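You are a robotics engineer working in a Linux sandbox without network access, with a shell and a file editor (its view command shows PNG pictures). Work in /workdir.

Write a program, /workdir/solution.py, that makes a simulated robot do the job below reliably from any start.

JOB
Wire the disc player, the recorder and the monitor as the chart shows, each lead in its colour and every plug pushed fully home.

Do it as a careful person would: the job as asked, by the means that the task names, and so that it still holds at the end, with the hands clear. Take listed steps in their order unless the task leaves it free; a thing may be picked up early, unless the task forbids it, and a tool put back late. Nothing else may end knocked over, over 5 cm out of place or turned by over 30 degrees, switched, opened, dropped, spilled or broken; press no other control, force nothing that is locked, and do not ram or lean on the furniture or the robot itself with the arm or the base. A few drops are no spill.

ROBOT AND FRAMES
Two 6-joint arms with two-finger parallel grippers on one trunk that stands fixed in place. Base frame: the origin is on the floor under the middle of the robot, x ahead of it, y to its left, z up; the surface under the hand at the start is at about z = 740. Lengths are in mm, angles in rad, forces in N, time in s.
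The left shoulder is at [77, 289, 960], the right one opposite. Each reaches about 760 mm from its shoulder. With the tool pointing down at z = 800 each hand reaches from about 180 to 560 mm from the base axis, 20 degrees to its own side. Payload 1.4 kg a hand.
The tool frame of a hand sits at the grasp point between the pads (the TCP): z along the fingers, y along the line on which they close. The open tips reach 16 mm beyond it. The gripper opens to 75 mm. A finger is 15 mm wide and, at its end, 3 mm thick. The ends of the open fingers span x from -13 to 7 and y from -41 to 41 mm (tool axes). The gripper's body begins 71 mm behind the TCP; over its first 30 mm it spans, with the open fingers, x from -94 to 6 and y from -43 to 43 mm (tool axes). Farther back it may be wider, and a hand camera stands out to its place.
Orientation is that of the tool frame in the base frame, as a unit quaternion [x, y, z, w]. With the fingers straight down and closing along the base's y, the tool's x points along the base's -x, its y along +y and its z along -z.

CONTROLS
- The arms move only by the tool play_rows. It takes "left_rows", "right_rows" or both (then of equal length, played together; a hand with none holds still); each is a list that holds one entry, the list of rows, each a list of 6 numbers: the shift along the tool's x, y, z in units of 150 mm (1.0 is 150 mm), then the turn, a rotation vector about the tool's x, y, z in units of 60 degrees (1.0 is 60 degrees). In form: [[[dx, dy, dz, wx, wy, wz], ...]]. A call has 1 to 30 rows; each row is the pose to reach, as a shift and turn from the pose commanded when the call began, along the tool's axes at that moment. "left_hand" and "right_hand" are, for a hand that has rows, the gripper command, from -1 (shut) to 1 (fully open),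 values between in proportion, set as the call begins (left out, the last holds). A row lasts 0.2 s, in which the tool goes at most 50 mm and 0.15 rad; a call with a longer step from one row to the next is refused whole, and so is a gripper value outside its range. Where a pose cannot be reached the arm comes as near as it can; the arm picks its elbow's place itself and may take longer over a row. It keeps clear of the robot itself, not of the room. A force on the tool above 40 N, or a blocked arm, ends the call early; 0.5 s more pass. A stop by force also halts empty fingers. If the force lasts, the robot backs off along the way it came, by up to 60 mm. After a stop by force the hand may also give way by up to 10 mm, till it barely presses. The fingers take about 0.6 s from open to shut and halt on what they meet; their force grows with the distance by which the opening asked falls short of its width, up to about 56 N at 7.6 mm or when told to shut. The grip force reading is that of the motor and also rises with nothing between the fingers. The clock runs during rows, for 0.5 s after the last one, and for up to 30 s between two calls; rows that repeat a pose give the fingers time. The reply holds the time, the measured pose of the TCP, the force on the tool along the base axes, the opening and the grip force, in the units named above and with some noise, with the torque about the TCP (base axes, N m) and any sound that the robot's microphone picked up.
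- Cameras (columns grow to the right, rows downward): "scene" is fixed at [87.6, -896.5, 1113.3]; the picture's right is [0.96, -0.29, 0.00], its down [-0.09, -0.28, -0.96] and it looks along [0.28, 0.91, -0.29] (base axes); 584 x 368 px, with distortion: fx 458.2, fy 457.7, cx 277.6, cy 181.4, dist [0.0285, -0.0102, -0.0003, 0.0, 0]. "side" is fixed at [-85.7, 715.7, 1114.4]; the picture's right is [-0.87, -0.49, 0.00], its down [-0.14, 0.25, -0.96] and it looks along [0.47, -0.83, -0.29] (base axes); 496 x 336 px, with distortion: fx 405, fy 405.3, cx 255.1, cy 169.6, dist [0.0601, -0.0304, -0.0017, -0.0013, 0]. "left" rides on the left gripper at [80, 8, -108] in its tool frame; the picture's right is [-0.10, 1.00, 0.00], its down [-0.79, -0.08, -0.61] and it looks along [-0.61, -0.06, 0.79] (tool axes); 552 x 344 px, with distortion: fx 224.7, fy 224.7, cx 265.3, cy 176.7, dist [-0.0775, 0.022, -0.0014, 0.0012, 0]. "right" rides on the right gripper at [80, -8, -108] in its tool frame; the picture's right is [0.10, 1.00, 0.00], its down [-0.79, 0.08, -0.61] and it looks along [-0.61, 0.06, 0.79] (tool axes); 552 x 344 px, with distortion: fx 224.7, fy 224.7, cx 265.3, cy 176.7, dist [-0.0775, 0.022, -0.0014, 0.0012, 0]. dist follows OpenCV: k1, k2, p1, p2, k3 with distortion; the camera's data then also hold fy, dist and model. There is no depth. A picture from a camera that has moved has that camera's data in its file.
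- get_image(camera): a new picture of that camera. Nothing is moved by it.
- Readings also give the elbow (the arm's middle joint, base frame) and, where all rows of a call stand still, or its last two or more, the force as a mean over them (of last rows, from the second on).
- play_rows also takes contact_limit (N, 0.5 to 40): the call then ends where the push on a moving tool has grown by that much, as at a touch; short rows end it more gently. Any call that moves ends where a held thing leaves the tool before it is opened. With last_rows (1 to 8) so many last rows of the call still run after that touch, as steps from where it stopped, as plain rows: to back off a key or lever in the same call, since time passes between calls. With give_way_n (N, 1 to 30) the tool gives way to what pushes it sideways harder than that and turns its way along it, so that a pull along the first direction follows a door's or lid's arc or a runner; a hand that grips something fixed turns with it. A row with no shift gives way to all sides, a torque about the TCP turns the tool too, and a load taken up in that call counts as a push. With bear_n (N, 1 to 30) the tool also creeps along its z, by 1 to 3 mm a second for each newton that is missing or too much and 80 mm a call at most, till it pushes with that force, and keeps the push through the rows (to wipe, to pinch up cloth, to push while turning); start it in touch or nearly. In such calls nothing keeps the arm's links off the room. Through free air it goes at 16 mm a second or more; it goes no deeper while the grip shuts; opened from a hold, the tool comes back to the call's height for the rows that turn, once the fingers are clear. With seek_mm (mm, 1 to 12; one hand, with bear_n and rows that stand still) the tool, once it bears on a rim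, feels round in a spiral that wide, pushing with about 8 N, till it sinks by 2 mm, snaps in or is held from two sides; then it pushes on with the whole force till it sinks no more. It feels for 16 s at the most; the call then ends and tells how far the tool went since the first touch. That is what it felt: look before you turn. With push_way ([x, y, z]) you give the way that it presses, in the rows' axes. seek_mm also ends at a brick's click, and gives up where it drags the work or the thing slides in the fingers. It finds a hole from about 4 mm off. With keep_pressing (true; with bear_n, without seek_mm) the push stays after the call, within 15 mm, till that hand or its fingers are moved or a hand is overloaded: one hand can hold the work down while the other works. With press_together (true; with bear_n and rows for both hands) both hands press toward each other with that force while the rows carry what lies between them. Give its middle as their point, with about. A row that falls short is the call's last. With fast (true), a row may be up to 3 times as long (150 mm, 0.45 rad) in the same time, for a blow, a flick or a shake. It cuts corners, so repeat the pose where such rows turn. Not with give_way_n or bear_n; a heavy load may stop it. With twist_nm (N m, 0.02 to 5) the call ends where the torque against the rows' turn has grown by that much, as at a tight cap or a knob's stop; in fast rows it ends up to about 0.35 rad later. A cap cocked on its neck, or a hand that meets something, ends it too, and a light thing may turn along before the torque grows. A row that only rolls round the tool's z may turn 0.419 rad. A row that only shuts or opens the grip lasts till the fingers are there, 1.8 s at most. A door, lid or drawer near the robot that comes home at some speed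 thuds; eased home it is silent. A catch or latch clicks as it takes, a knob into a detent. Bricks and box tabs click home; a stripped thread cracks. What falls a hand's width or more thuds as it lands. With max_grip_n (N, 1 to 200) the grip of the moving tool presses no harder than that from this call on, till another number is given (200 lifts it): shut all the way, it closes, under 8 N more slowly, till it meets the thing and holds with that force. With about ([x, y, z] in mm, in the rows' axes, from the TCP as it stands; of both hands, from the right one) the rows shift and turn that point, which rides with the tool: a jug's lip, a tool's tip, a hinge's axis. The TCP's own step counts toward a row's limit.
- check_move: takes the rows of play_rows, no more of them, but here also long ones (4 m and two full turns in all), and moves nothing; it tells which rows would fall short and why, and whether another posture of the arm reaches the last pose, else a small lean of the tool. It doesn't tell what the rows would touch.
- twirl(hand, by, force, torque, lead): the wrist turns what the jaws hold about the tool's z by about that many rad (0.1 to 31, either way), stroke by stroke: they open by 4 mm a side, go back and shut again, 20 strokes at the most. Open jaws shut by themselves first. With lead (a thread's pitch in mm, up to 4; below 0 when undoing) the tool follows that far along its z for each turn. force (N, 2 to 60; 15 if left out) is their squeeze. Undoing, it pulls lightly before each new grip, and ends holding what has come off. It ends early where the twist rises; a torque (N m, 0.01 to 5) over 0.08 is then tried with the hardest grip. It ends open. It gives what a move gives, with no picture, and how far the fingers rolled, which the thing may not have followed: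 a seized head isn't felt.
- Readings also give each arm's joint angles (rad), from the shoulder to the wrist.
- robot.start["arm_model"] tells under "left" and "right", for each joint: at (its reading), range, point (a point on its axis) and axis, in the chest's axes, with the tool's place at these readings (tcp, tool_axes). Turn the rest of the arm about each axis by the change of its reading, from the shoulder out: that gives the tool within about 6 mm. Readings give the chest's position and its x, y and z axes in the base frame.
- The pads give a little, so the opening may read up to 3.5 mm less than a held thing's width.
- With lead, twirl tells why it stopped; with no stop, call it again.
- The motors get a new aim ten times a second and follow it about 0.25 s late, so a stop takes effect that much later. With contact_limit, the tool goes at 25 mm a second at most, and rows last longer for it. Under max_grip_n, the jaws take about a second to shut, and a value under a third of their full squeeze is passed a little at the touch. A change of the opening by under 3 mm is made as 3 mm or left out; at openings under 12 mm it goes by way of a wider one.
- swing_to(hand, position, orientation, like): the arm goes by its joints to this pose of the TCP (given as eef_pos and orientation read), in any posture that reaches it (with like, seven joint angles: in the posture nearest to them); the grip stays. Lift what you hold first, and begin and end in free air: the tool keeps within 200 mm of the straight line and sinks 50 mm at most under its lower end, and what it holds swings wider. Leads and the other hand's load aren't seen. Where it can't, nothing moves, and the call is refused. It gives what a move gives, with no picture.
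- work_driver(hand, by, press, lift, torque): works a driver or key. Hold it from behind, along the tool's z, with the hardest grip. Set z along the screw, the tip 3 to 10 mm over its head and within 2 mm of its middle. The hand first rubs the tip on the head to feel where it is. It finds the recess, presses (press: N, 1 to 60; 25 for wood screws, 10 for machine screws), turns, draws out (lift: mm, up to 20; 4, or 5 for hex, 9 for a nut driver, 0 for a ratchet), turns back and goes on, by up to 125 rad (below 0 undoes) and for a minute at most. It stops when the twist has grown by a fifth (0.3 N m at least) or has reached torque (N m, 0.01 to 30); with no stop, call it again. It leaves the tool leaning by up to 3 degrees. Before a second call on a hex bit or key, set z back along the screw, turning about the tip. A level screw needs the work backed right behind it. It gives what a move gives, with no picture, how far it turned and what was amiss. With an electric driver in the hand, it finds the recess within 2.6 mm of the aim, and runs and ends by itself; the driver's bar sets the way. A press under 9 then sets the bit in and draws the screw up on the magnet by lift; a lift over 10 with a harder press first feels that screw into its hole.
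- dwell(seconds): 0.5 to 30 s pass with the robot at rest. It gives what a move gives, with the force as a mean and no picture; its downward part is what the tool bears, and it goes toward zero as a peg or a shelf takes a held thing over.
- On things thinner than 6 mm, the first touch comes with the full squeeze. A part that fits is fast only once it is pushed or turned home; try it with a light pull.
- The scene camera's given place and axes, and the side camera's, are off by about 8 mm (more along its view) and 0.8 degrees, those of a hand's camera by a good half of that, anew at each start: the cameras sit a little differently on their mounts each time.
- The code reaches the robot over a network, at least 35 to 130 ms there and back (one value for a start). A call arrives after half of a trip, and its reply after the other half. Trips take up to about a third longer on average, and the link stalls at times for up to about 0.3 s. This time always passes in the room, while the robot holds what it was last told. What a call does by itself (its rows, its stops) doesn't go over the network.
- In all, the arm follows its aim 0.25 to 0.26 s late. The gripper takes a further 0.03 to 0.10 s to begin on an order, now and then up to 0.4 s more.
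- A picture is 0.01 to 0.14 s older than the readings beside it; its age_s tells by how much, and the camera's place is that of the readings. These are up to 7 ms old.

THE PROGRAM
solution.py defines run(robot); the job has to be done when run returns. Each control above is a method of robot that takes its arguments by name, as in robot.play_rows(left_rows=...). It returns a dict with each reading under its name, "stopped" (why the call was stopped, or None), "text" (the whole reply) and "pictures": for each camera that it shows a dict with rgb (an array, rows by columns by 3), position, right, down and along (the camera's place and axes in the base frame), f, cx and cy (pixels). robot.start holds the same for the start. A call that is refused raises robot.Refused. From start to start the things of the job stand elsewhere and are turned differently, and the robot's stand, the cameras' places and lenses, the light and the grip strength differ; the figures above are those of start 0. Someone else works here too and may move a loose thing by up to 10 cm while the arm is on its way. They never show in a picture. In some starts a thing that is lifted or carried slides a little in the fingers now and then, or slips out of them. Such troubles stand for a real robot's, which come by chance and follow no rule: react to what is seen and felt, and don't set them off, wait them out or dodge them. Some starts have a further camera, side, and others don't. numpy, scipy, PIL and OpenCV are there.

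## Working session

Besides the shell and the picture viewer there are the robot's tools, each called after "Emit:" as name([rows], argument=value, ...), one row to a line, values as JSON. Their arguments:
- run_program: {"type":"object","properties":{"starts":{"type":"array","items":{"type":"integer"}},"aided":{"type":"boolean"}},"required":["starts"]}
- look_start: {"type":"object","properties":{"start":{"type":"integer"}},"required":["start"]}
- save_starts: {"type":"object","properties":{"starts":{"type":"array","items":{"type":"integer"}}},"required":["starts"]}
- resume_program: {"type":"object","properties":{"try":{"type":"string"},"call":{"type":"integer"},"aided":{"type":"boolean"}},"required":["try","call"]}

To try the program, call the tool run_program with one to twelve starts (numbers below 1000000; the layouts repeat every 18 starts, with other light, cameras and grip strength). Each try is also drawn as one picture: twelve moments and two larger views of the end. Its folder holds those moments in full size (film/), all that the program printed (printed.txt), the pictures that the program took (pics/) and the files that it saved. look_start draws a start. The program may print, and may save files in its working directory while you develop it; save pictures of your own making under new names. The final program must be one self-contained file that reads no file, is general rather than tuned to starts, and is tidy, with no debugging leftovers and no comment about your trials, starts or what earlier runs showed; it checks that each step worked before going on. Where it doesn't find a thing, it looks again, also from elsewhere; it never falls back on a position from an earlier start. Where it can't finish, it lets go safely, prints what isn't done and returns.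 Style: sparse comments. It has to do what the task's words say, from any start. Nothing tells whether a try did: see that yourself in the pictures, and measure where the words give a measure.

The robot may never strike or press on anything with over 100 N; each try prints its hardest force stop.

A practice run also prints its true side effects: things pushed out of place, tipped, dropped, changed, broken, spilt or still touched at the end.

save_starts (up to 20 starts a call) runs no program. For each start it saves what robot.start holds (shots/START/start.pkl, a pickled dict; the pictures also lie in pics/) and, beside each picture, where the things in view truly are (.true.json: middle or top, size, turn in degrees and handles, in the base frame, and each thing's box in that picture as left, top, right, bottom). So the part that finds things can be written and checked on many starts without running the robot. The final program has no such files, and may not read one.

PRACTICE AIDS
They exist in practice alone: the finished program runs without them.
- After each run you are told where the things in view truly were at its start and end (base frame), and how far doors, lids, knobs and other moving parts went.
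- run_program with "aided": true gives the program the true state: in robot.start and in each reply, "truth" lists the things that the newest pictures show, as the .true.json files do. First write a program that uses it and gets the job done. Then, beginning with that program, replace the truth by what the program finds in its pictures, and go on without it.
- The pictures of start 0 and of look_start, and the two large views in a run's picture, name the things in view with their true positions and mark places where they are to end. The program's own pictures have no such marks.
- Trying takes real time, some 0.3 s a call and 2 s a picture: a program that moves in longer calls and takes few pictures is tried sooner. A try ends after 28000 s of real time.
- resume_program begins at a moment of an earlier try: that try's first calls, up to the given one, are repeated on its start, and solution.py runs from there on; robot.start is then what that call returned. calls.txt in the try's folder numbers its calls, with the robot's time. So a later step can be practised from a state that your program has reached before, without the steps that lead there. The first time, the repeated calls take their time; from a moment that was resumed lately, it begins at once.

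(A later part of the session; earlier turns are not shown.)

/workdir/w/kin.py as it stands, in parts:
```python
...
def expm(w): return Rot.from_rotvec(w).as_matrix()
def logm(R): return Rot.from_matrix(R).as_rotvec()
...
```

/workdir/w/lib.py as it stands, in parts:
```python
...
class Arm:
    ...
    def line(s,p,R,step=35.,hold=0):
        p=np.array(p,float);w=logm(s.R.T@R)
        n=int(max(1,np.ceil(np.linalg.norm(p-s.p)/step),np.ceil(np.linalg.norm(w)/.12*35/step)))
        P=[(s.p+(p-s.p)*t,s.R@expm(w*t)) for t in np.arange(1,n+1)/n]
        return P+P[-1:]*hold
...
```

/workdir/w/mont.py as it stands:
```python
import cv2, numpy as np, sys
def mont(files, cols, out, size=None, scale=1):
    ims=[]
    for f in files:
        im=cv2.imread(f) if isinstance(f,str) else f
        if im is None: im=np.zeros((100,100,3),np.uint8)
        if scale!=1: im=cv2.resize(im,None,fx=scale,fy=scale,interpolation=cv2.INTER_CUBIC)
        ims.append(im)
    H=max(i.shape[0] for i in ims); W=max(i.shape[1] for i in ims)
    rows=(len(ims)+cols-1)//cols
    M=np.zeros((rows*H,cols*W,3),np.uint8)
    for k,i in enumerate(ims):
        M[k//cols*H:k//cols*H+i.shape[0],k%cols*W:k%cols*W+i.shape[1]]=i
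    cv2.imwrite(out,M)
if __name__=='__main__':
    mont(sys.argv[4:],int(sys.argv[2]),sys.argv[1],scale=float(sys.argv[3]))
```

View /workdir/w/a.png

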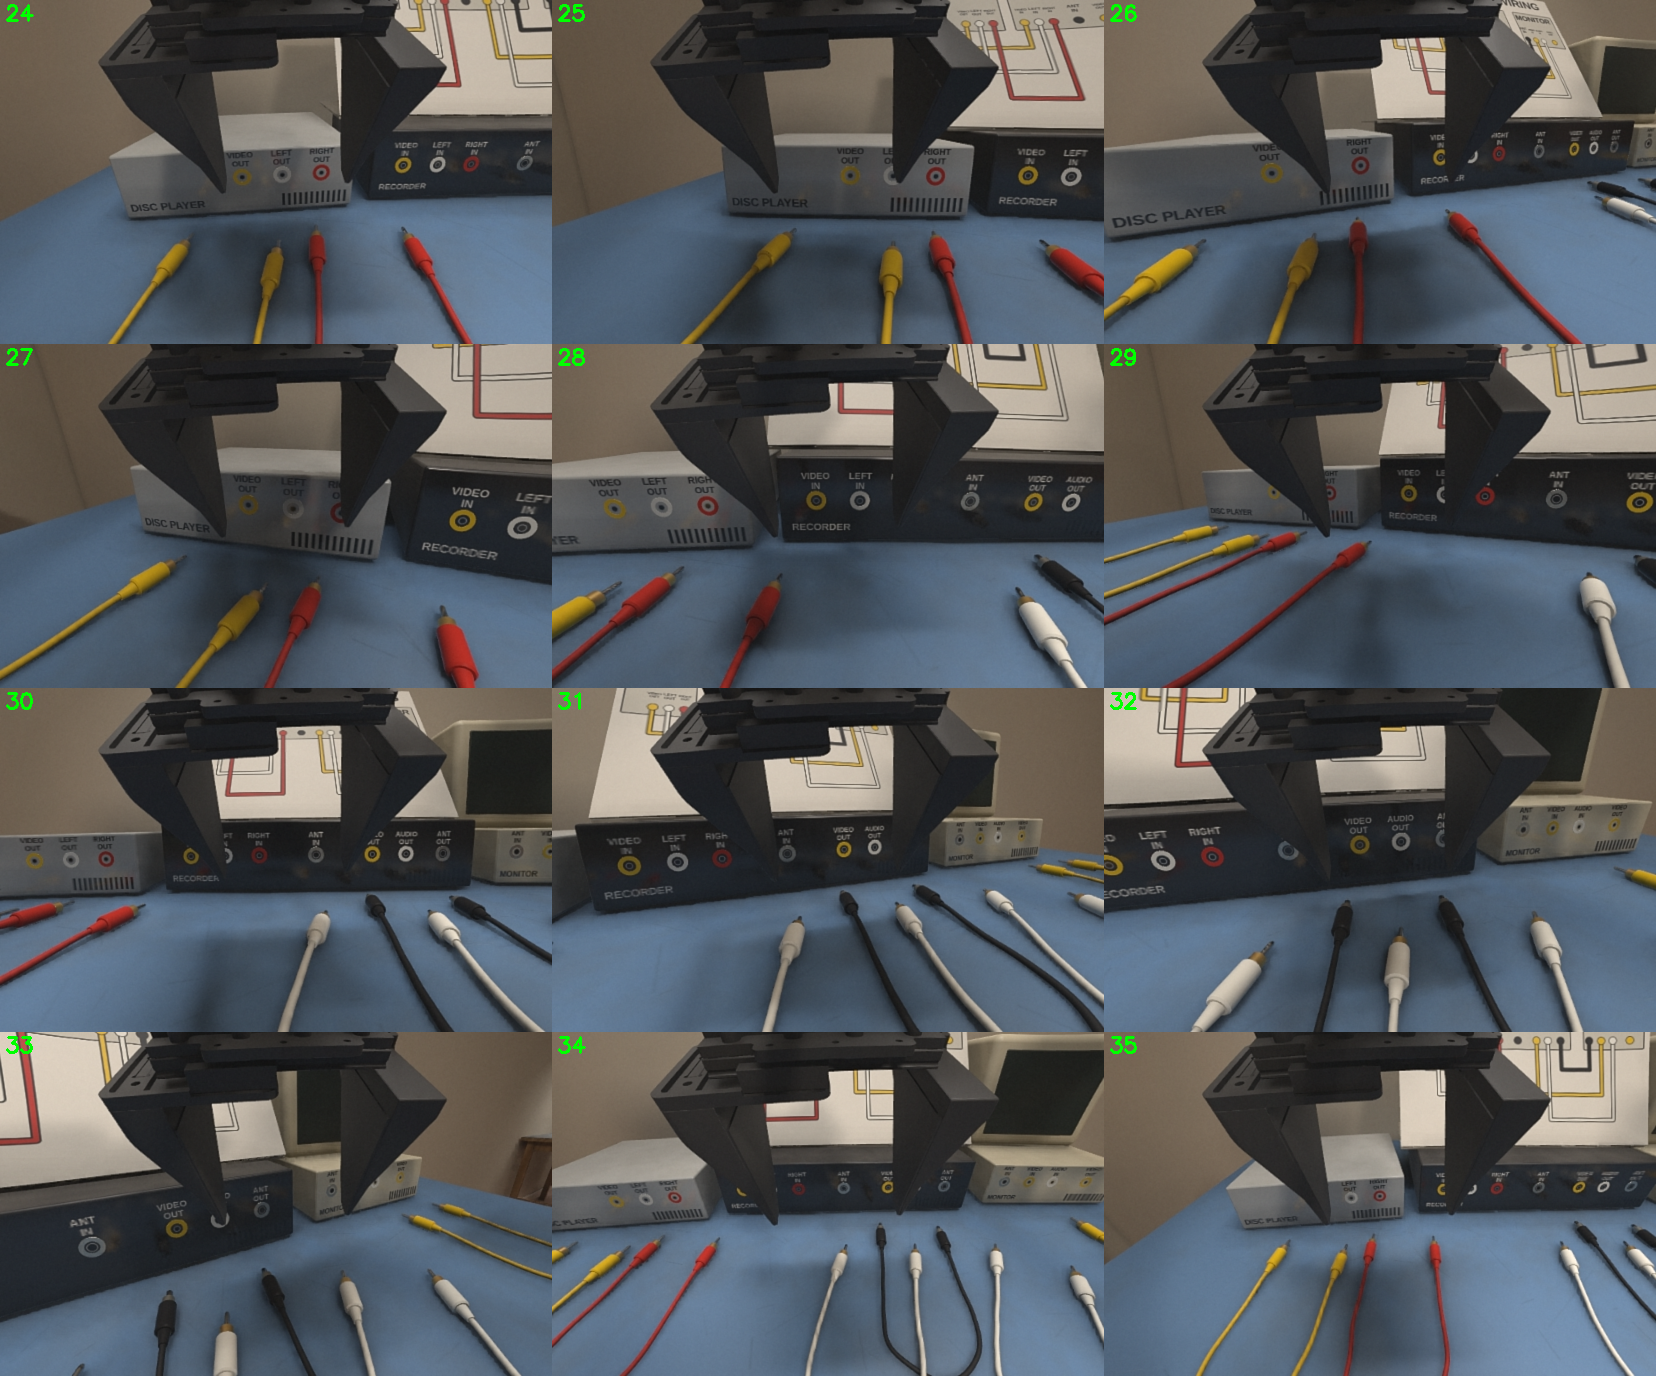

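View /workdir/w/b.png

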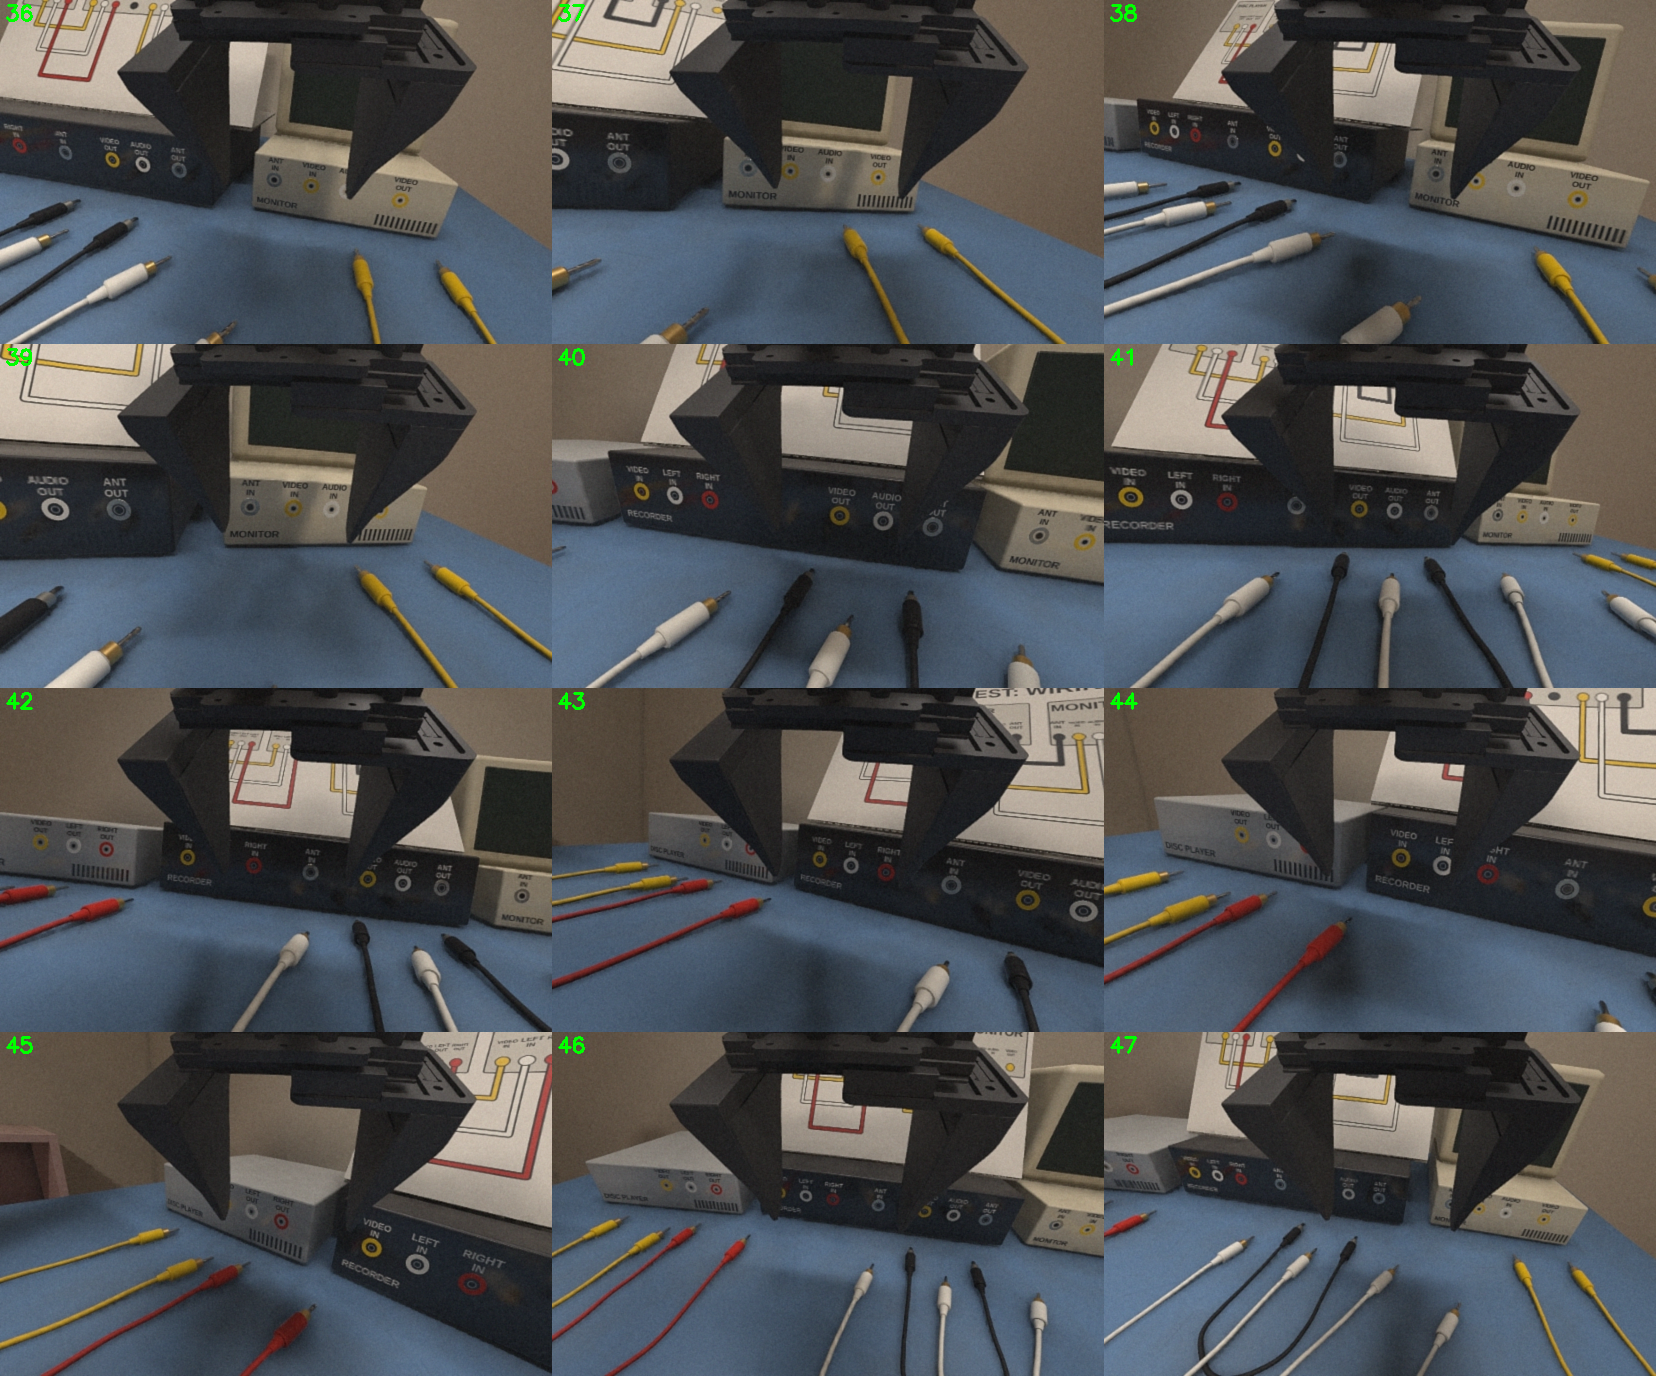

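```bash
cd /workdir; cat > w/cam.py <<'E'
import numpy as np, cv2
from kin import *
def cam_of(pic): return np.array(pic['position'],float), Rot.from_matrix(np.array([pic['right'],pic['down'],pic['along']]).T).as_matrix()
def proj_c(pic,X):
    x=X[...,0]/X[...,2];y=X[...,1]/X[...,2];k1,k2,p1,p2,k3=pic['dist']
    r2=x*x+y*y;d=1+r2*(k1+r2*(k2+r2*k3))
    return np.stack([pic['f']*(x*d+2*p1*x*y+p2*(r2+2*x*x))+pic['cx'],pic['fy']*(y*d+p1*(r2+2*y*y)+2*p2*x*y)+pic['cy']],-1)
def proj(pic,C,X): return proj_c(pic,(np.asarray(X,float)-C[0])@C[1])
E
cat > w/ba0.py <<'E'
import sys;sys.path.insert(0,'/workdir/w')
from cam import *
import pickle
from scipy.optimize import least_squares
np.set_printoptions(precision=2,suppress=True,linewidth=200)
log=pickle.load(open('/workdir/runs/003_start0/log.pkl','rb'))
L=[l for l in log if l[0]=='look']
lab={
24:dict(D0=(241,176),D1=(282,174),D2=(321,172),R0=(403,165),R1=(437,164),R2=(471,164),R3=(525,163),Dtl=(110,157),Dbl=(127,217),Dbr=(350,205),y0=(189,240),y1=(279,241),r0=(316,227),r1=(404,228)),
25:dict(D0=(850,175),D2=(935,176),R0=(1027,175),R1=(1071,177),Dbr=(968,216),Dtr=(974,143),y0=(795,230),y1=(893,242),r0=(933,232),r1=(1040,240)),
26:dict(D0=(1271,173),D2=(1360,165),R2=(1499,154),R3=(1539,151),R4=(1574,149),R5=(1594,148),R6=(1614,146),Dtr=(1392,134),Dbr=(1391,200),Rtl=(1406,123),Rbl=(1410,194),y0=(1205,240),y1=(1315,233),r0=(1357,219),r1=(1447,210)),
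27:dict(D0=(248,505),D1=(293,509),R0=(462,521),R1=(522,527),y0=(186,556),y1=(265,586),r0=(319,578),r1=(443,606)),
28:dict(D0=(614,509),D1=(661,507),D2=(708,505),R0=(816,500),R1=(859,500),R3=(970,501),R4=(1034,502),R5=(1070,503),Rtl=(777,458),Rbl=(783,541),y1=(621,582),r0=(682,567),r1=(780,574),w0=(1019,587)),
29:dict(R0=(1409,493),R2=(1485,495),R3=(1556,498),R4=(1640,502),r1=(1370,542),r0=(1305,532)),
30:dict(D0=(34,860),D1=(70,859),D2=(106,858),R0=(190,856),R2=(259,855),R3=(316,855),R4=(372,854),R5=(406,853),R6=(442,853),M0=(516,852),Rtr=(474,819),Rbr=(470,884),Rbl=(166,889),r1=(145,905),w0=(323,910),w1=(430,910)),
31:dict(R0=(629,865),R1=(677,861),R2=(721,858),R3=(787,853),R4=(843,849),R5=(874,847),M0=(959,839),M1=(979,838),M2=(998,837),M3=(1021,836),Rtl=(575,825),Rbl=(595,910),w0=(799,915),w1=(897,901)),
32:dict(R1=(1163,860),R2=(1212,856),R3=(1288,851),R4=(1359,845),R5=(1401,842),M0=(1523,829),M1=(1552,828),M2=(1579,826),M3=(1614,824),Mtr=(1651,801),Mbr=(1642,852),w0=(1274,941),w1=(1401,927)),
33:dict(R3=(91,1247),R4=(176,1228),R6=(261,1209),M0=(332,1190),M3=(400,1177),w1=(227,1312)),
34:dict(D0=(617,1201),D1=(646,1199),D2=(674,1197),R2=(798,1188),R3=(843,1188),R4=(887,1187),R6=(944,1186),M0=(1004,1182),M1=(1029,1182),M2=(1054,1182),M3=(1087,1182),r1=(717,1237),r0=(662,1236),w0=(843,1244),w1=(915,1244)),
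35:dict(D1=(1351,1197),D2=(1379,1195),R2=(1496,1188),R3=(1538,1187),R4=(1578,1187),R5=(1603,1186),R6=(1630,1186),y0=(1289,1240),y1=(1346,1245),r0=(1372,1234),r1=(1434,1235),w0=(1565,1240)),
36:dict(R2=(19,145),R3=(65,152),R4=(112,159),R5=(143,164),R6=(179,170),M0=(274,180),M1=(311,186),M3=(400,200),Mtr=(458,184),Mbr=(437,236),Mbl=(254,207),y2=(357,251),y3=(440,264)),
37:dict(R6=(619,162),M0=(747,168),M1=(790,171),M2=(828,174),M3=(877,177),Mbl=(724,208),y2=(845,224),y3=(919,225)),
38:dict(R0=(1154,128),R1=(1174,131),R2=(1195,134),R3=(1233,141),R4=(1274,148),R6=(1339,159),M0=(1436,174),M2=(1516,188),M3=(1577,199),Mtr=(1648,182),Mbr=(1627,245),Mbl=(1410,206),y2=(1536,250),w1=(1231,203)),
39:dict(R5=(54,509),R6=(118,509),M0=(250,507),M1=(293,508),M2=(331,509),Mtr=(427,486),Mbr=(413,542),y2=(357,568),y3=(426,562)),
40:dict(R0=(641,491),R1=(675,495),R2=(710,499),R4=(840,515),R5=(883,521),R6=(933,527),M0=(1039,535),M1=(1084,541),Rtl=(611,452),Rbl=(626,533),w0=(730,591),w1=(852,614)),
41:dict(R0=(1131,496),R1=(1181,499),R2=(1227,501),R4=(1359,509),R5=(1394,511),R6=(1431,513),M0=(1497,515),M1=(1521,517),M2=(1544,518),M3=(1573,520),w0=(1279,572),w1=(1391,573)),
42:dict(D0=(40,842),D1=(73,845),D2=(106,848),R0=(187,856),R2=(253,864),R3=(310,872),R4=(367,879),R5=(403,883),R6=(441,888),M0=(521,896),r1=(133,901),w0=(307,931),w1=(416,944)),
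43:dict(D0=(704,840),R0=(819,859),R1=(851,865),R2=(886,872),R3=(951,884),R4=(1027,900),R5=(1083,911),r1=(772,899),w0=(948,961)),
44:dict(D0=(1241,834),D1=(1273,839),R0=(1401,858),R1=(1442,865),R2=(1487,874),R3=(1567,889),r1=(1352,917),r0=(1276,893)),
45:dict(D1=(251,1211),D2=(281,1221),R0=(371,1247),R1=(417,1264),R2=(472,1284),y0=(178,1230),y1=(213,1258),r0=(249,1263),r1=(315,1305)),
46:dict(D0=(666,1184),D1=(691,1186),D2=(715,1189),R1=(806,1196),R2=(833,1199),R3=(878,1205),R4=(924,1211),R5=(953,1215),R6=(985,1219),M0=(1056,1225),M1=(1087,1230),r1=(749,1235),w0=(871,1263),w1=(946,1276)),
47:dict(D2=(1132,1168),R0=(1194,1172),R1=(1217,1175),R2=(1241,1178),R3=(1280,1184),R5=(1348,1194),R6=(1379,1198),M1=(1479,1208),M2=(1506,1212),M3=(1543,1219),w0=(1252,1237),w1=(1316,1250),y2=(1517,1256),y3=(1570,1263)),
}
def tip(x,y,a): a=np.radians(a);return np.array([x+28*np.cos(a),y+28*np.sin(a),746.5])
fixed=dict(y0=tip(411,338,-7),y1=tip(401,259,-7),r0=tip(421,224,-5),r1=tip(414,144,-5),w0=tip(397,-16,-18),w1=tip(394,-103,-17),y2=tip(437,-374,0),y3=tip(437,-454,0))
obs=[]
for i,d in lab.items():
    k=(i-24)%12;ox,oy=k%3*552,k//3*344
    for n,(x,y) in d.items(): obs.append((i,n,np.array([551-(x-ox),343-(y-oy)],float)))
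names=sorted({o[1] for o in obs}-set(fixed));ids=sorted(lab)
x0=np.r_[np.zeros(6*len(ids)),np.concatenate([[520,{'D':250,'R':-30,'M':-330}[n[0]],775] for n in names])]
C0={i:cam_of(L[i][2]['pic']) for i in ids}
def un(x):
    C={i:(C0[i][0]+x[6*k:6*k+3],expm(x[6*k+3:6*k+6]/100)@C0[i][1]) for k,i in enumerate(ids)}
    P=dict(zip(names,x[6*len(ids):].reshape(-1,3)));P.update(fixed);return C,P
def res(x):
    C,P=un(x)
    return np.r_[np.concatenate([proj(L[i][2]['pic'],C[i],P[n])-u for i,n,u in obs]),x[:6*len(ids)]/20]
r=least_squares(res,x0,loss='soft_l1',max_nfev=40)
C,P=un(r.x);print(np.std(r.fun))
for n in names:print(n,P[n])
for k,i in enumerate(ids):print(i,r.x[6*k:6*k+3],np.degrees(r.x[6*k+3:6*k+6]/100))
for d,n in(('D',3),('R',7),('M',4)):
    a=P[d+str(n-1)]-P[d+'0'];a/=np.linalg.norm(a);print(d,np.degrees(np.arctan2(a[0],-a[1])),{m:round((P[m]-P[d+'0'])@a,1) for m in names if m[0]==d})
pickle.dump((C,P),open('/workdir/w/ba0.pkl','wb'))
E
python3 w/ba0.py
```

```text
11.896357702818836
D0 [479.72 292.46 784.06]
D1 [482.25 251.3  784.47]
D2 [487.35 212.82 783.55]
Dbl [504.51 284.18 746.62]
Dbr [488.95 157.96 742.63]
Dtl [523.75 282.57 788.61]
Dtr [514.53 178.14 800.39]
M0 [ 508.88 -279.62  783.97]
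M1 [ 507.22 -320.79  784.54]
M2 [ 503.7  -359.85  786.29]
M3 [ 499.89 -413.85  786.86]
Mbl [ 508.83 -236.93  738.64]
Mbr [ 474.91 -445.06  764.73]
Mtr [ 464.32 -455.98  826.28]
R0 [502.56 118.64 783.04]
R1 [500.83  78.61 782.75]
R2 [501.    39.31 782.87]
R3 [500.52 -25.87 782.79]
R4 [500.05 -90.46 782.78]
R5 [ 500.52 -131.14  782.45]
R6 [ 526.13 -188.32  773.57]
Rbl [508.16 136.95 737.44]
Rbr [507.68 -61.08 745.61]
Rtl [537.17 101.52 817.53]
Rtr [518.13 -61.83 806.81]
24 [ 6.86 -5.85 -6.5 ] [-2.07 -1.19  3.21]
25 [  4.88 -11.52   7.59] [-2.77  1.23  3.72]
26 [-0.04 -7.48  1.82] [-2.45  0.86  4.36]
27 [  3.31 -13.66   2.38] [-1.95 -0.78  4.43]
28 [ 3.17 -8.28 -2.3 ] [-2.   -0.06  4.42]
29 [ 8.55 -4.3   1.23] [-2.48 -0.02  3.56]
30 [ 4.47 -5.23 -0.79] [-3.14  0.31  3.55]
31 [-0.73 -6.01 -9.31] [-3.03 -0.45  3.8 ]
32 [-0.81 -4.89 -1.74] [-2.68  1.46  3.18]
33 [ 0.32 -7.58 -3.74] [-1.83  2.1   4.51]
34 [  1.42 -13.74  -6.24] [-1.1  -0.42  4.64]
35 [ 1.89 -6.49 -7.3 ] [-1.21 -1.26  4.13]
36 [7.59 3.55 0.73] [-3.68 -0.75  0.97]
37 [-1.98 -2.09 -0.42] [-3.88 -1.8   2.03]
38 [6.46 4.95 8.08] [-3.9  -0.7   0.09]
39 [6.67 3.05 6.17] [-4.37  0.95  1.1 ]
40 [4.53 4.77 0.48] [-2.7  -1.93  1.  ]
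41 [2.77 1.13 0.03] [-2.89 -2.5   1.36]
42 [4.26 4.85 1.35] [-1.87 -2.87  0.27]
43 [4.35 8.31 4.42] [-1.7  -2.33 -0.17]
44 [4.53 8.6  3.04] [-1.8  -1.25  1.13]
45 [7.12 8.06 1.52] [-1.1  -1.92  0.91]
46 [ 4.88  5.11 -2.78] [-1.59 -2.68  2.31]
47 [10.38  1.81 -1.45] [-2.96 -1.93  2.05]
D 5.474057542466882 {'D0': np.float64(0.0), 'D1': np.float64(41.2), 'D2': np.float64(80.0), 'Dbl': np.float64(10.8), 'Dbr': np.float64(135.0), 'Dtl': np.float64(14.0), 'Dtr': np.float64(117.0)}
R 4.391984305469492 {'R0': np.float64(0.0), 'R1': np.float64(39.8), 'R2': np.float64(78.9), 'R3': np.float64(143.9), 'R4': np.float64(208.2), 'R5': np.float64(248.8), 'R6': np.float64(308.0), 'Rbl': np.float64(-16.4), 'Rbr': np.float64(180.6), 'Rtl': np.float64(18.6), 'Rtr': np.float64(180.3)}
M -3.832688616773056 {'M0': np.float64(0.0), 'M1': np.float64(41.2), 'M2': np.float64(80.4), 'M3': np.float64(134.6), 'Mbl': np.float64(-43.6), 'Mbr': np.float64(166.9), 'Mtr': np.float64(179.8)}
```

```bash
cd /workdir; sed -i "s/r=least_squares(res,x0,loss='soft_l1',max_nfev=40)/r=least_squares(res,x0,method='lm');r=least_squares(res,r.x,loss='soft_l1',max_nfev=30)/" w/ba0.py; time python3 w/ba0.py
```

```text
0.6790388583303376
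D0 [475.14 292.23 786.88]
D1 [478.81 251.98 787.11]
D2 [483.88 213.09 786.67]
Dbl [ 695336.66  588039.08 -440694.92]
Dbr [477.95 182.65 750.28]
Dtl [158272.36 132922.76 -46497.48]
Dtr [491.84 177.37 816.23]
M0 [ 512.87 -280.88  785.03]
M1 [ 512.1  -322.53  784.88]
M2 [ 509.32 -361.9   785.65]
M3 [ 507.23 -418.03  785.62]
Mbl [ 523.34 -257.91  739.34]
Mbr [ 496.95 -464.21  753.15]
Mtr [ 506.93 -470.06  813.59]
R0 [499.28 120.16 786.35]
R1 [499.56  80.25 786.28]
R2 [499.56  40.04 786.19]
R3 [499.76 -25.3  785.76]
R4 [499.9  -90.03 785.45]
R5 [ 500.43 -130.47  785.01]
R6 [ 500.75 -175.23  785.22]
Rbl [503.54 154.98 744.78]
Rbr [ 565821.88 -477498.24 -140993.01]
Rtl [505.04 156.92 824.62]
Rtr [-1880385.98  1587340.23   -95745.65]
24 [  1.13  -6.39 -11.49] [-2.28 -3.13  3.61]
25 [ 0.22 -8.96 -5.03] [-2.73 -2.85  3.69]
26 [-5.11 -9.33 -8.16] [-2.4  -2.62  4.69]
27 [ -0.14 -11.29  -9.27] [-1.5  -4.54  4.65]
28 [ -2.4   -8.38 -10.66] [-2.06 -3.52  4.71]
29 [ 5.4  -4.42 -8.89] [-2.62 -3.12  3.7 ]
30 [ 1.47 -8.04 -9.45] [-3.12 -2.4   4.11]
31 [ -3.61  -8.47 -13.  ] [-2.64 -2.05  4.53]
32 [ -4.02 -10.88 -11.99] [-1.95 -2.09  4.61]
33 [ -5.64  -9.28 -14.82] [-1.66 -1.62  4.95]
34 [ -9.5  -16.92 -22.79] [-0.94 -4.28  5.18]
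35 [-11.9   -9.19 -25.29] [-1.13 -5.61  4.53]
36 [ 7.82 -0.56  1.07] [-3.43 -1.35  1.67]
37 [ 1.87  2.7  -7.74] [-3.9  -3.57  0.25]
38 [6.03 1.41 2.72] [-3.46 -2.34  0.49]
39 [ 5.45  0.79 -0.57] [-3.63 -1.41  1.63]
40 [ 0.76  2.63 -6.69] [-2.24 -4.82  1.6 ]
41 [ 1.46 -0.96 -5.78] [-2.54 -4.46  1.8 ]
42 [ 1.73  2.44 -6.74] [-1.78 -5.45  0.84]
43 [ 0.75  6.47 -4.  ] [-1.54 -5.11  0.33]
44 [ -3.95   8.29 -12.38] [-1.61 -6.74  1.35]
45 [-1.65  8.17 -8.58] [-1.09 -5.85  1.06]
46 [ -4.51   2.17 -14.55] [-1.39 -5.69  2.82]
47 [ 5.39 -0.35 -5.43] [-2.71 -3.3   2.32]
D 6.303373107099658 {'D0': np.float64(0.0), 'D1': np.float64(40.4), 'D2': np.float64(79.6), 'Dbl': np.float64(-506740.6), 'Dbr': np.float64(109.3), 'Dtl': np.float64(-114379.0), 'Dtr': np.float64(115.9)}
R 0.2853913495111991 {'R0': np.float64(0.0), 'R1': np.float64(39.9), 'R2': np.float64(80.1), 'R3': np.float64(145.5), 'R4': np.float64(210.2), 'R5': np.float64(250.6), 'R6': np.float64(295.4), 'Rbl': np.float64(-34.6), 'Rbr': np.float64(480964.6), 'Rtl': np.float64(-36.9), 'Rtr': np.float64(-1596190.0)}
M -2.355144306184924 {'M0': np.float64(0.0), 'M1': np.float64(41.6), 'M2': np.float64(81.1), 'M3': np.float64(137.3), 'Mbl': np.float64(-23.6), 'Mbr': np.float64(183.7), 'Mtr': np.float64(189.4)}
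real	0m27.250s
user	0m26.510s
sys	0m0.124s
```

```bash
cd /workdir; cat > w/rect0.py <<'E'
import sys;sys.path.insert(0,'/workdir/w')
from cam import *
from mont import mont
import pickle
log=pickle.load(open('/workdir/runs/003_start0/log.pkl','rb'))
L=[l for l in log if l[0]=='look']
C,P=pickle.load(open('/workdir/w/ba0.pkl','rb'))
out=[]
for d,n,u0,u1,ids in(('D',3,-150,130,[24,25]),('M',4,-50,230,[37,38]),('R',7,-50,230,[28,31]),('R',7,80,360,[32,40])):
    a=P[d+str(n-1)]-P[d+'0'];a/=np.linalg.norm(a);v=np.array([0,0,1.])
    S=3
    U,V=np.meshgrid(np.arange(u0*S,u1*S)/S,np.arange(45*S,-55*S,-1)/S)
    X=P[d+'0']+U[...,None]*a+V[...,None]*v
    for i in ids:
        m=proj(L[i][2]['pic'],C[i],X).astype('f')
        im=cv2.remap(np.ascontiguousarray(L[i][2]['pic']['rgb'][...,::-1]),m[...,0],m[...,1],cv2.INTER_CUBIC)
        im=np.clip(im*1.5,0,255).astype('u1')
        for u in range(u0,u1,10):
            cv2.line(im,((u-u0)*S,0),((u-u0)*S,6),(0,255,0))
            if u%20==0:cv2.putText(im,str(u),((u-u0)*S-8,18),0,.4,(0,255,0))
        for w in range(-50,41,10):
            cv2.line(im,(0,(45-w)*S),(6,(45-w)*S),(0,255,0));cv2.putText(im,str(w),(8,(45-w)*S+4),0,.4,(0,255,0))
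        out.append(im)
mont(out,2,'/workdir/w/a.png')
E
python3 w/rect0.py
```

```text
(no output)
```

View /workdir/w/a.png

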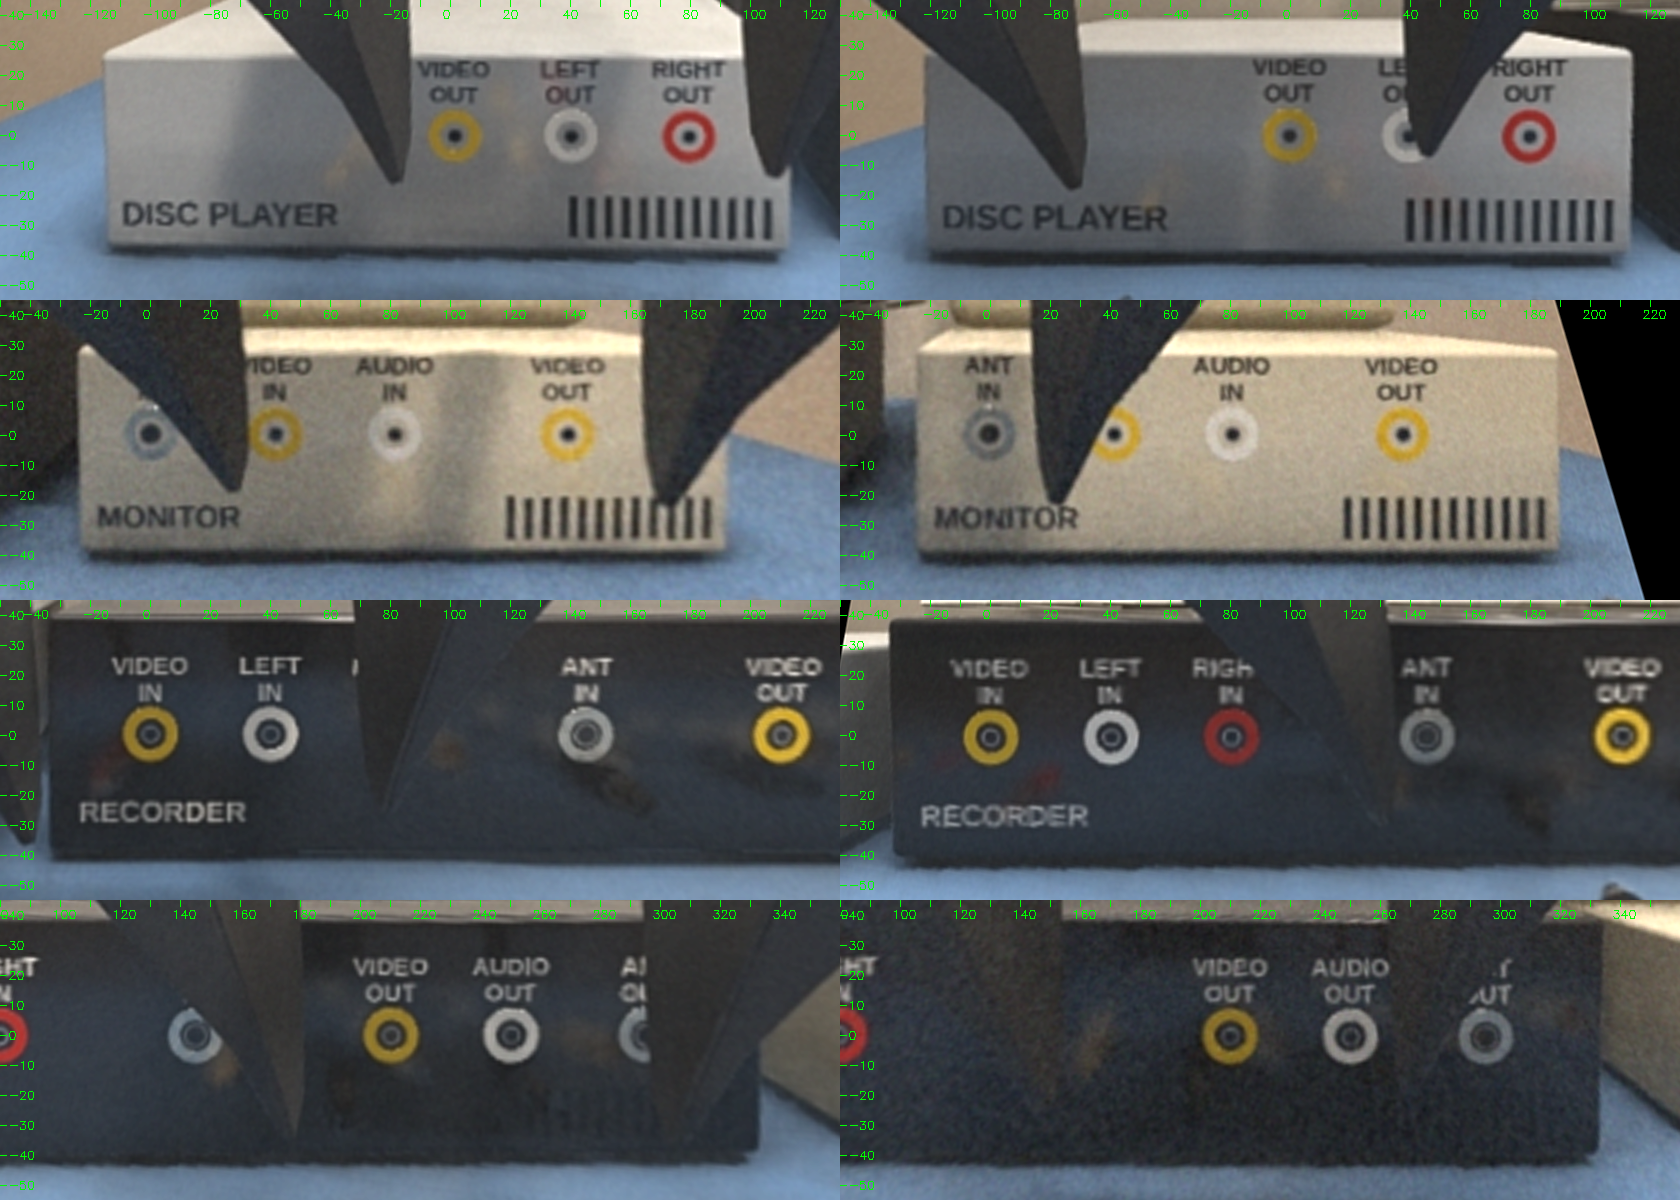

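```bash
cd /workdir; python3 - <<'E'
import sys;sys.path.insert(0,'w')
import pickle,cv2,numpy as np
from mont import mont
log=pickle.load(open('runs/002_start0/log.pkl','rb'))
def up(im,s=3,g=1.8): return cv2.resize(np.clip(255*(im[...,::-1]/255.)**(1/g),0,255).astype('u1'),None,fx=s,fy=s,interpolation=cv2.INTER_CUBIC)
def grid(im,x0,y0,s):
    for x in range((x0+19)//20*20,x0+im.shape[1]//s,20):
        cv2.line(im,((x-x0)*s+s//2,0),((x-x0)*s+s//2,8),(0,255,0));cv2.putText(im,str(x),((x-x0)*s-10,20),0,.4,(0,255,0))
    for y in range((y0+19)//20*20,y0+im.shape[0]//s,20):
        cv2.line(im,(0,(y-y0)*s+s//2),(8,(y-y0)*s+s//2),(0,255,0));cv2.putText(im,str(y),(10,(y-y0)*s+4),0,.4,(0,255,0))
    return im
ims=[grid(up(log[i][2]['pictures']['left']['rgb'][140:344,90:470],4),90,140,4) for i in (0,1)]
mont(ims,1,'w/a.png')
E
```

```text
(no output)
```

View /workdir/w/a.png

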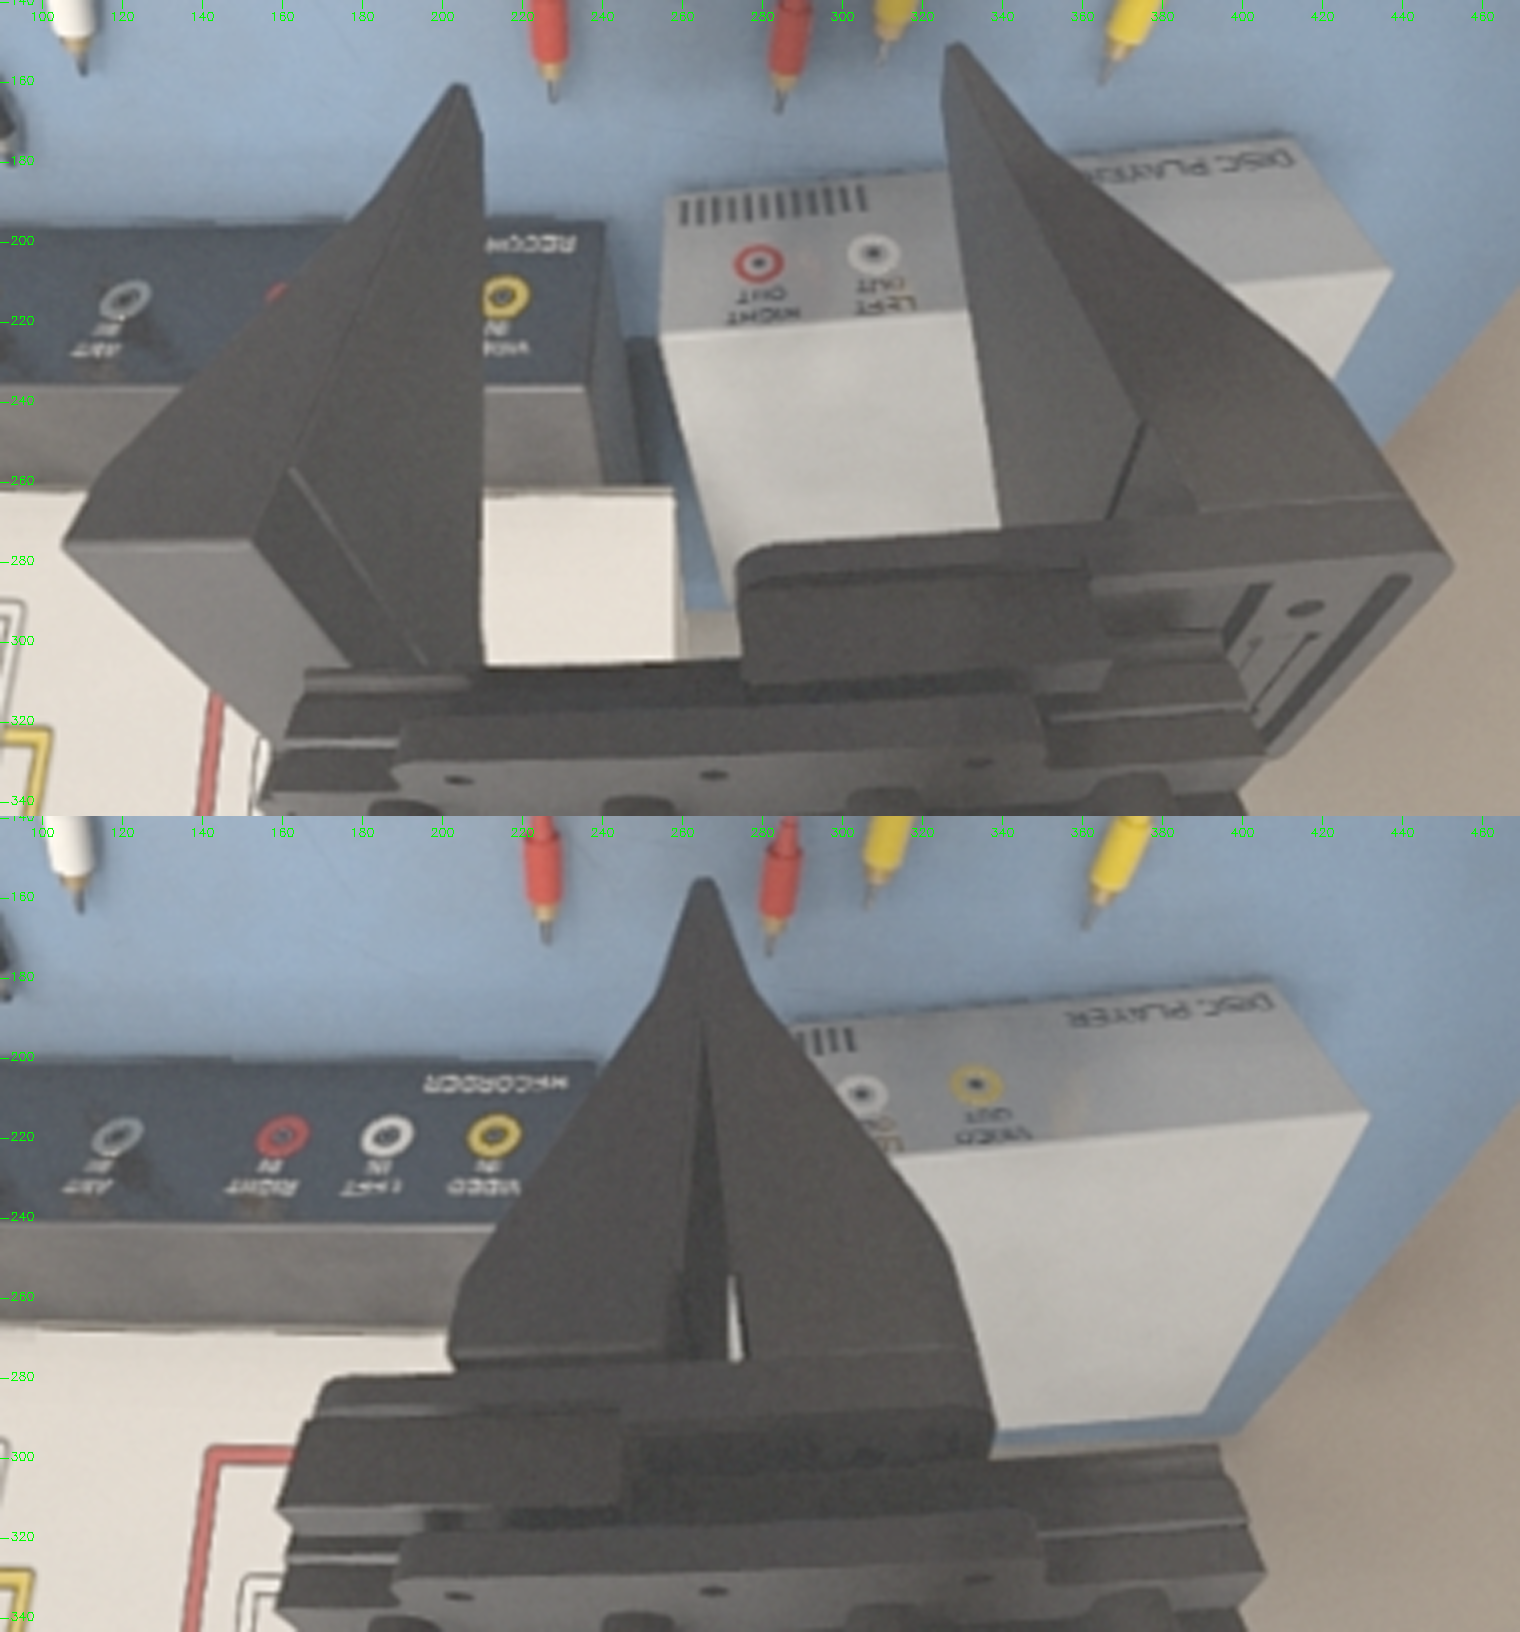

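```bash
cd /workdir; cat > w/fing0.py <<'E'
import sys;sys.path.insert(0,'/workdir/w')
from cam import *
import pickle
from scipy.optimize import least_squares
np.set_printoptions(precision=2,suppress=True,linewidth=200)
M={'left':[],'right':[]}
for s in range(18):
    st=pickle.load(open(f'/workdir/shots/{s}/start.pkl','rb'))
    for c in M:
        p,R=Kin(st,c).p0,Kin(st,c).R0
        C=cam_of(st['pictures'][c]);M[c].append(np.r_[R.T@(C[0]-p),logm(R.T@C[1])])
for c in M: print(c,np.round(np.mean(M[c],0),4).tolist(),np.std(M[c],0)*[1,1,1,57,57,57])
m=np.mean(M['left'],0);C=(m[:3],expm(m[3:]));pic=st['pictures']['left']
for n,s,a,b in[('tip',-1,(204.5,160.5),(264.5,155)),('kink',-1,(185,189),(253.5,185)),('sh',-1,(116,256),(205,254)),('base',-1,(105.5,275),(201.5,272)),('tip',1,(328.5,150.5),(266.5,155)),('kink',1,(353,178),(278,183)),('sh',1,(420,233),(326,246)),('base',1,(452.5,280),(338,291)),('in',-1,(162,256.5),(259,253)),('in',1,(376,244),(272,254)),('bar',1,(274,278),(170,282))]:
    r=least_squares(lambda X:np.r_[proj(pic,C,X+[0,s*37.55,0])-a,proj(pic,C,X)-b],[0,0,0.])
    print(n,s,r.x,r.fun)
E
python3 w/fing0.py
```

```text
left [80.0954, 7.8327, -107.5669, -0.4965, -0.5477, 1.6016] [0.81 0.41 0.34 0.04 0.05 0.06]
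right [79.7949, -7.9445, -107.6518, -0.5334, -0.4839, 1.4155] [0.36 0.34 0.12 0.04 0.05 0.06]
tip -1 [7.18 0.19 8.48] [-0.02 -0.2   0.02  0.2 ]
kink -1 [  5.29  -5.79 -16.41] [ 0.04  0.54 -0.04 -0.52]
sh -1 [  7.35 -22.61 -58.48] [ 0.01  0.52 -0.02 -0.5 ]
base -1 [  8.28 -21.9  -66.84] [-0.01 -0.42  0.01  0.4 ]
tip 1 [6.81 1.38 8.79] [-0.02 -0.28  0.02  0.28]
kink 1 [  7.74   7.18 -20.01] [-0.03 -0.38  0.03  0.39]
sh 1 [  3.36  24.4  -54.13] [ 0.24  2.8  -0.2  -2.81]
base 1 [  4.93  24.33 -73.66] [ 0.09  1.08 -0.07 -1.1 ]
in -1 [  8.57  -1.53 -60.06] [ 0.01  0.32 -0.02 -0.31]
in 1 [  8.78   3.24 -60.44] [ 0.11  1.43 -0.08 -1.45]
bar 1 [  5.82 -34.01 -68.77] [ 0.01  0.21 -0.   -0.22]
```

```bash
cd /workdir; python3 - <<'E'
import sys;sys.path.insert(0,'w')
import pickle,cv2,numpy as np
from mont import mont
for c in ('left','right'):
    acc=[]
    for s in range(18):
        im=cv2.imread(f'shots/{s}/pics/000_{c}.png').astype('f')
        acc.append(im)
    A=np.mean(acc,0)
    cv2.imwrite(f'w/{c}_mean.png',cv2.resize(np.clip(A*1.8,0,255).astype('u1'),None,fx=2.5,fy=2.5,interpolation=cv2.INTER_CUBIC))
mont(['w/left_mean.png','w/right_mean.png'],1,'w/a.png')
E
```

```text
(no output)
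```

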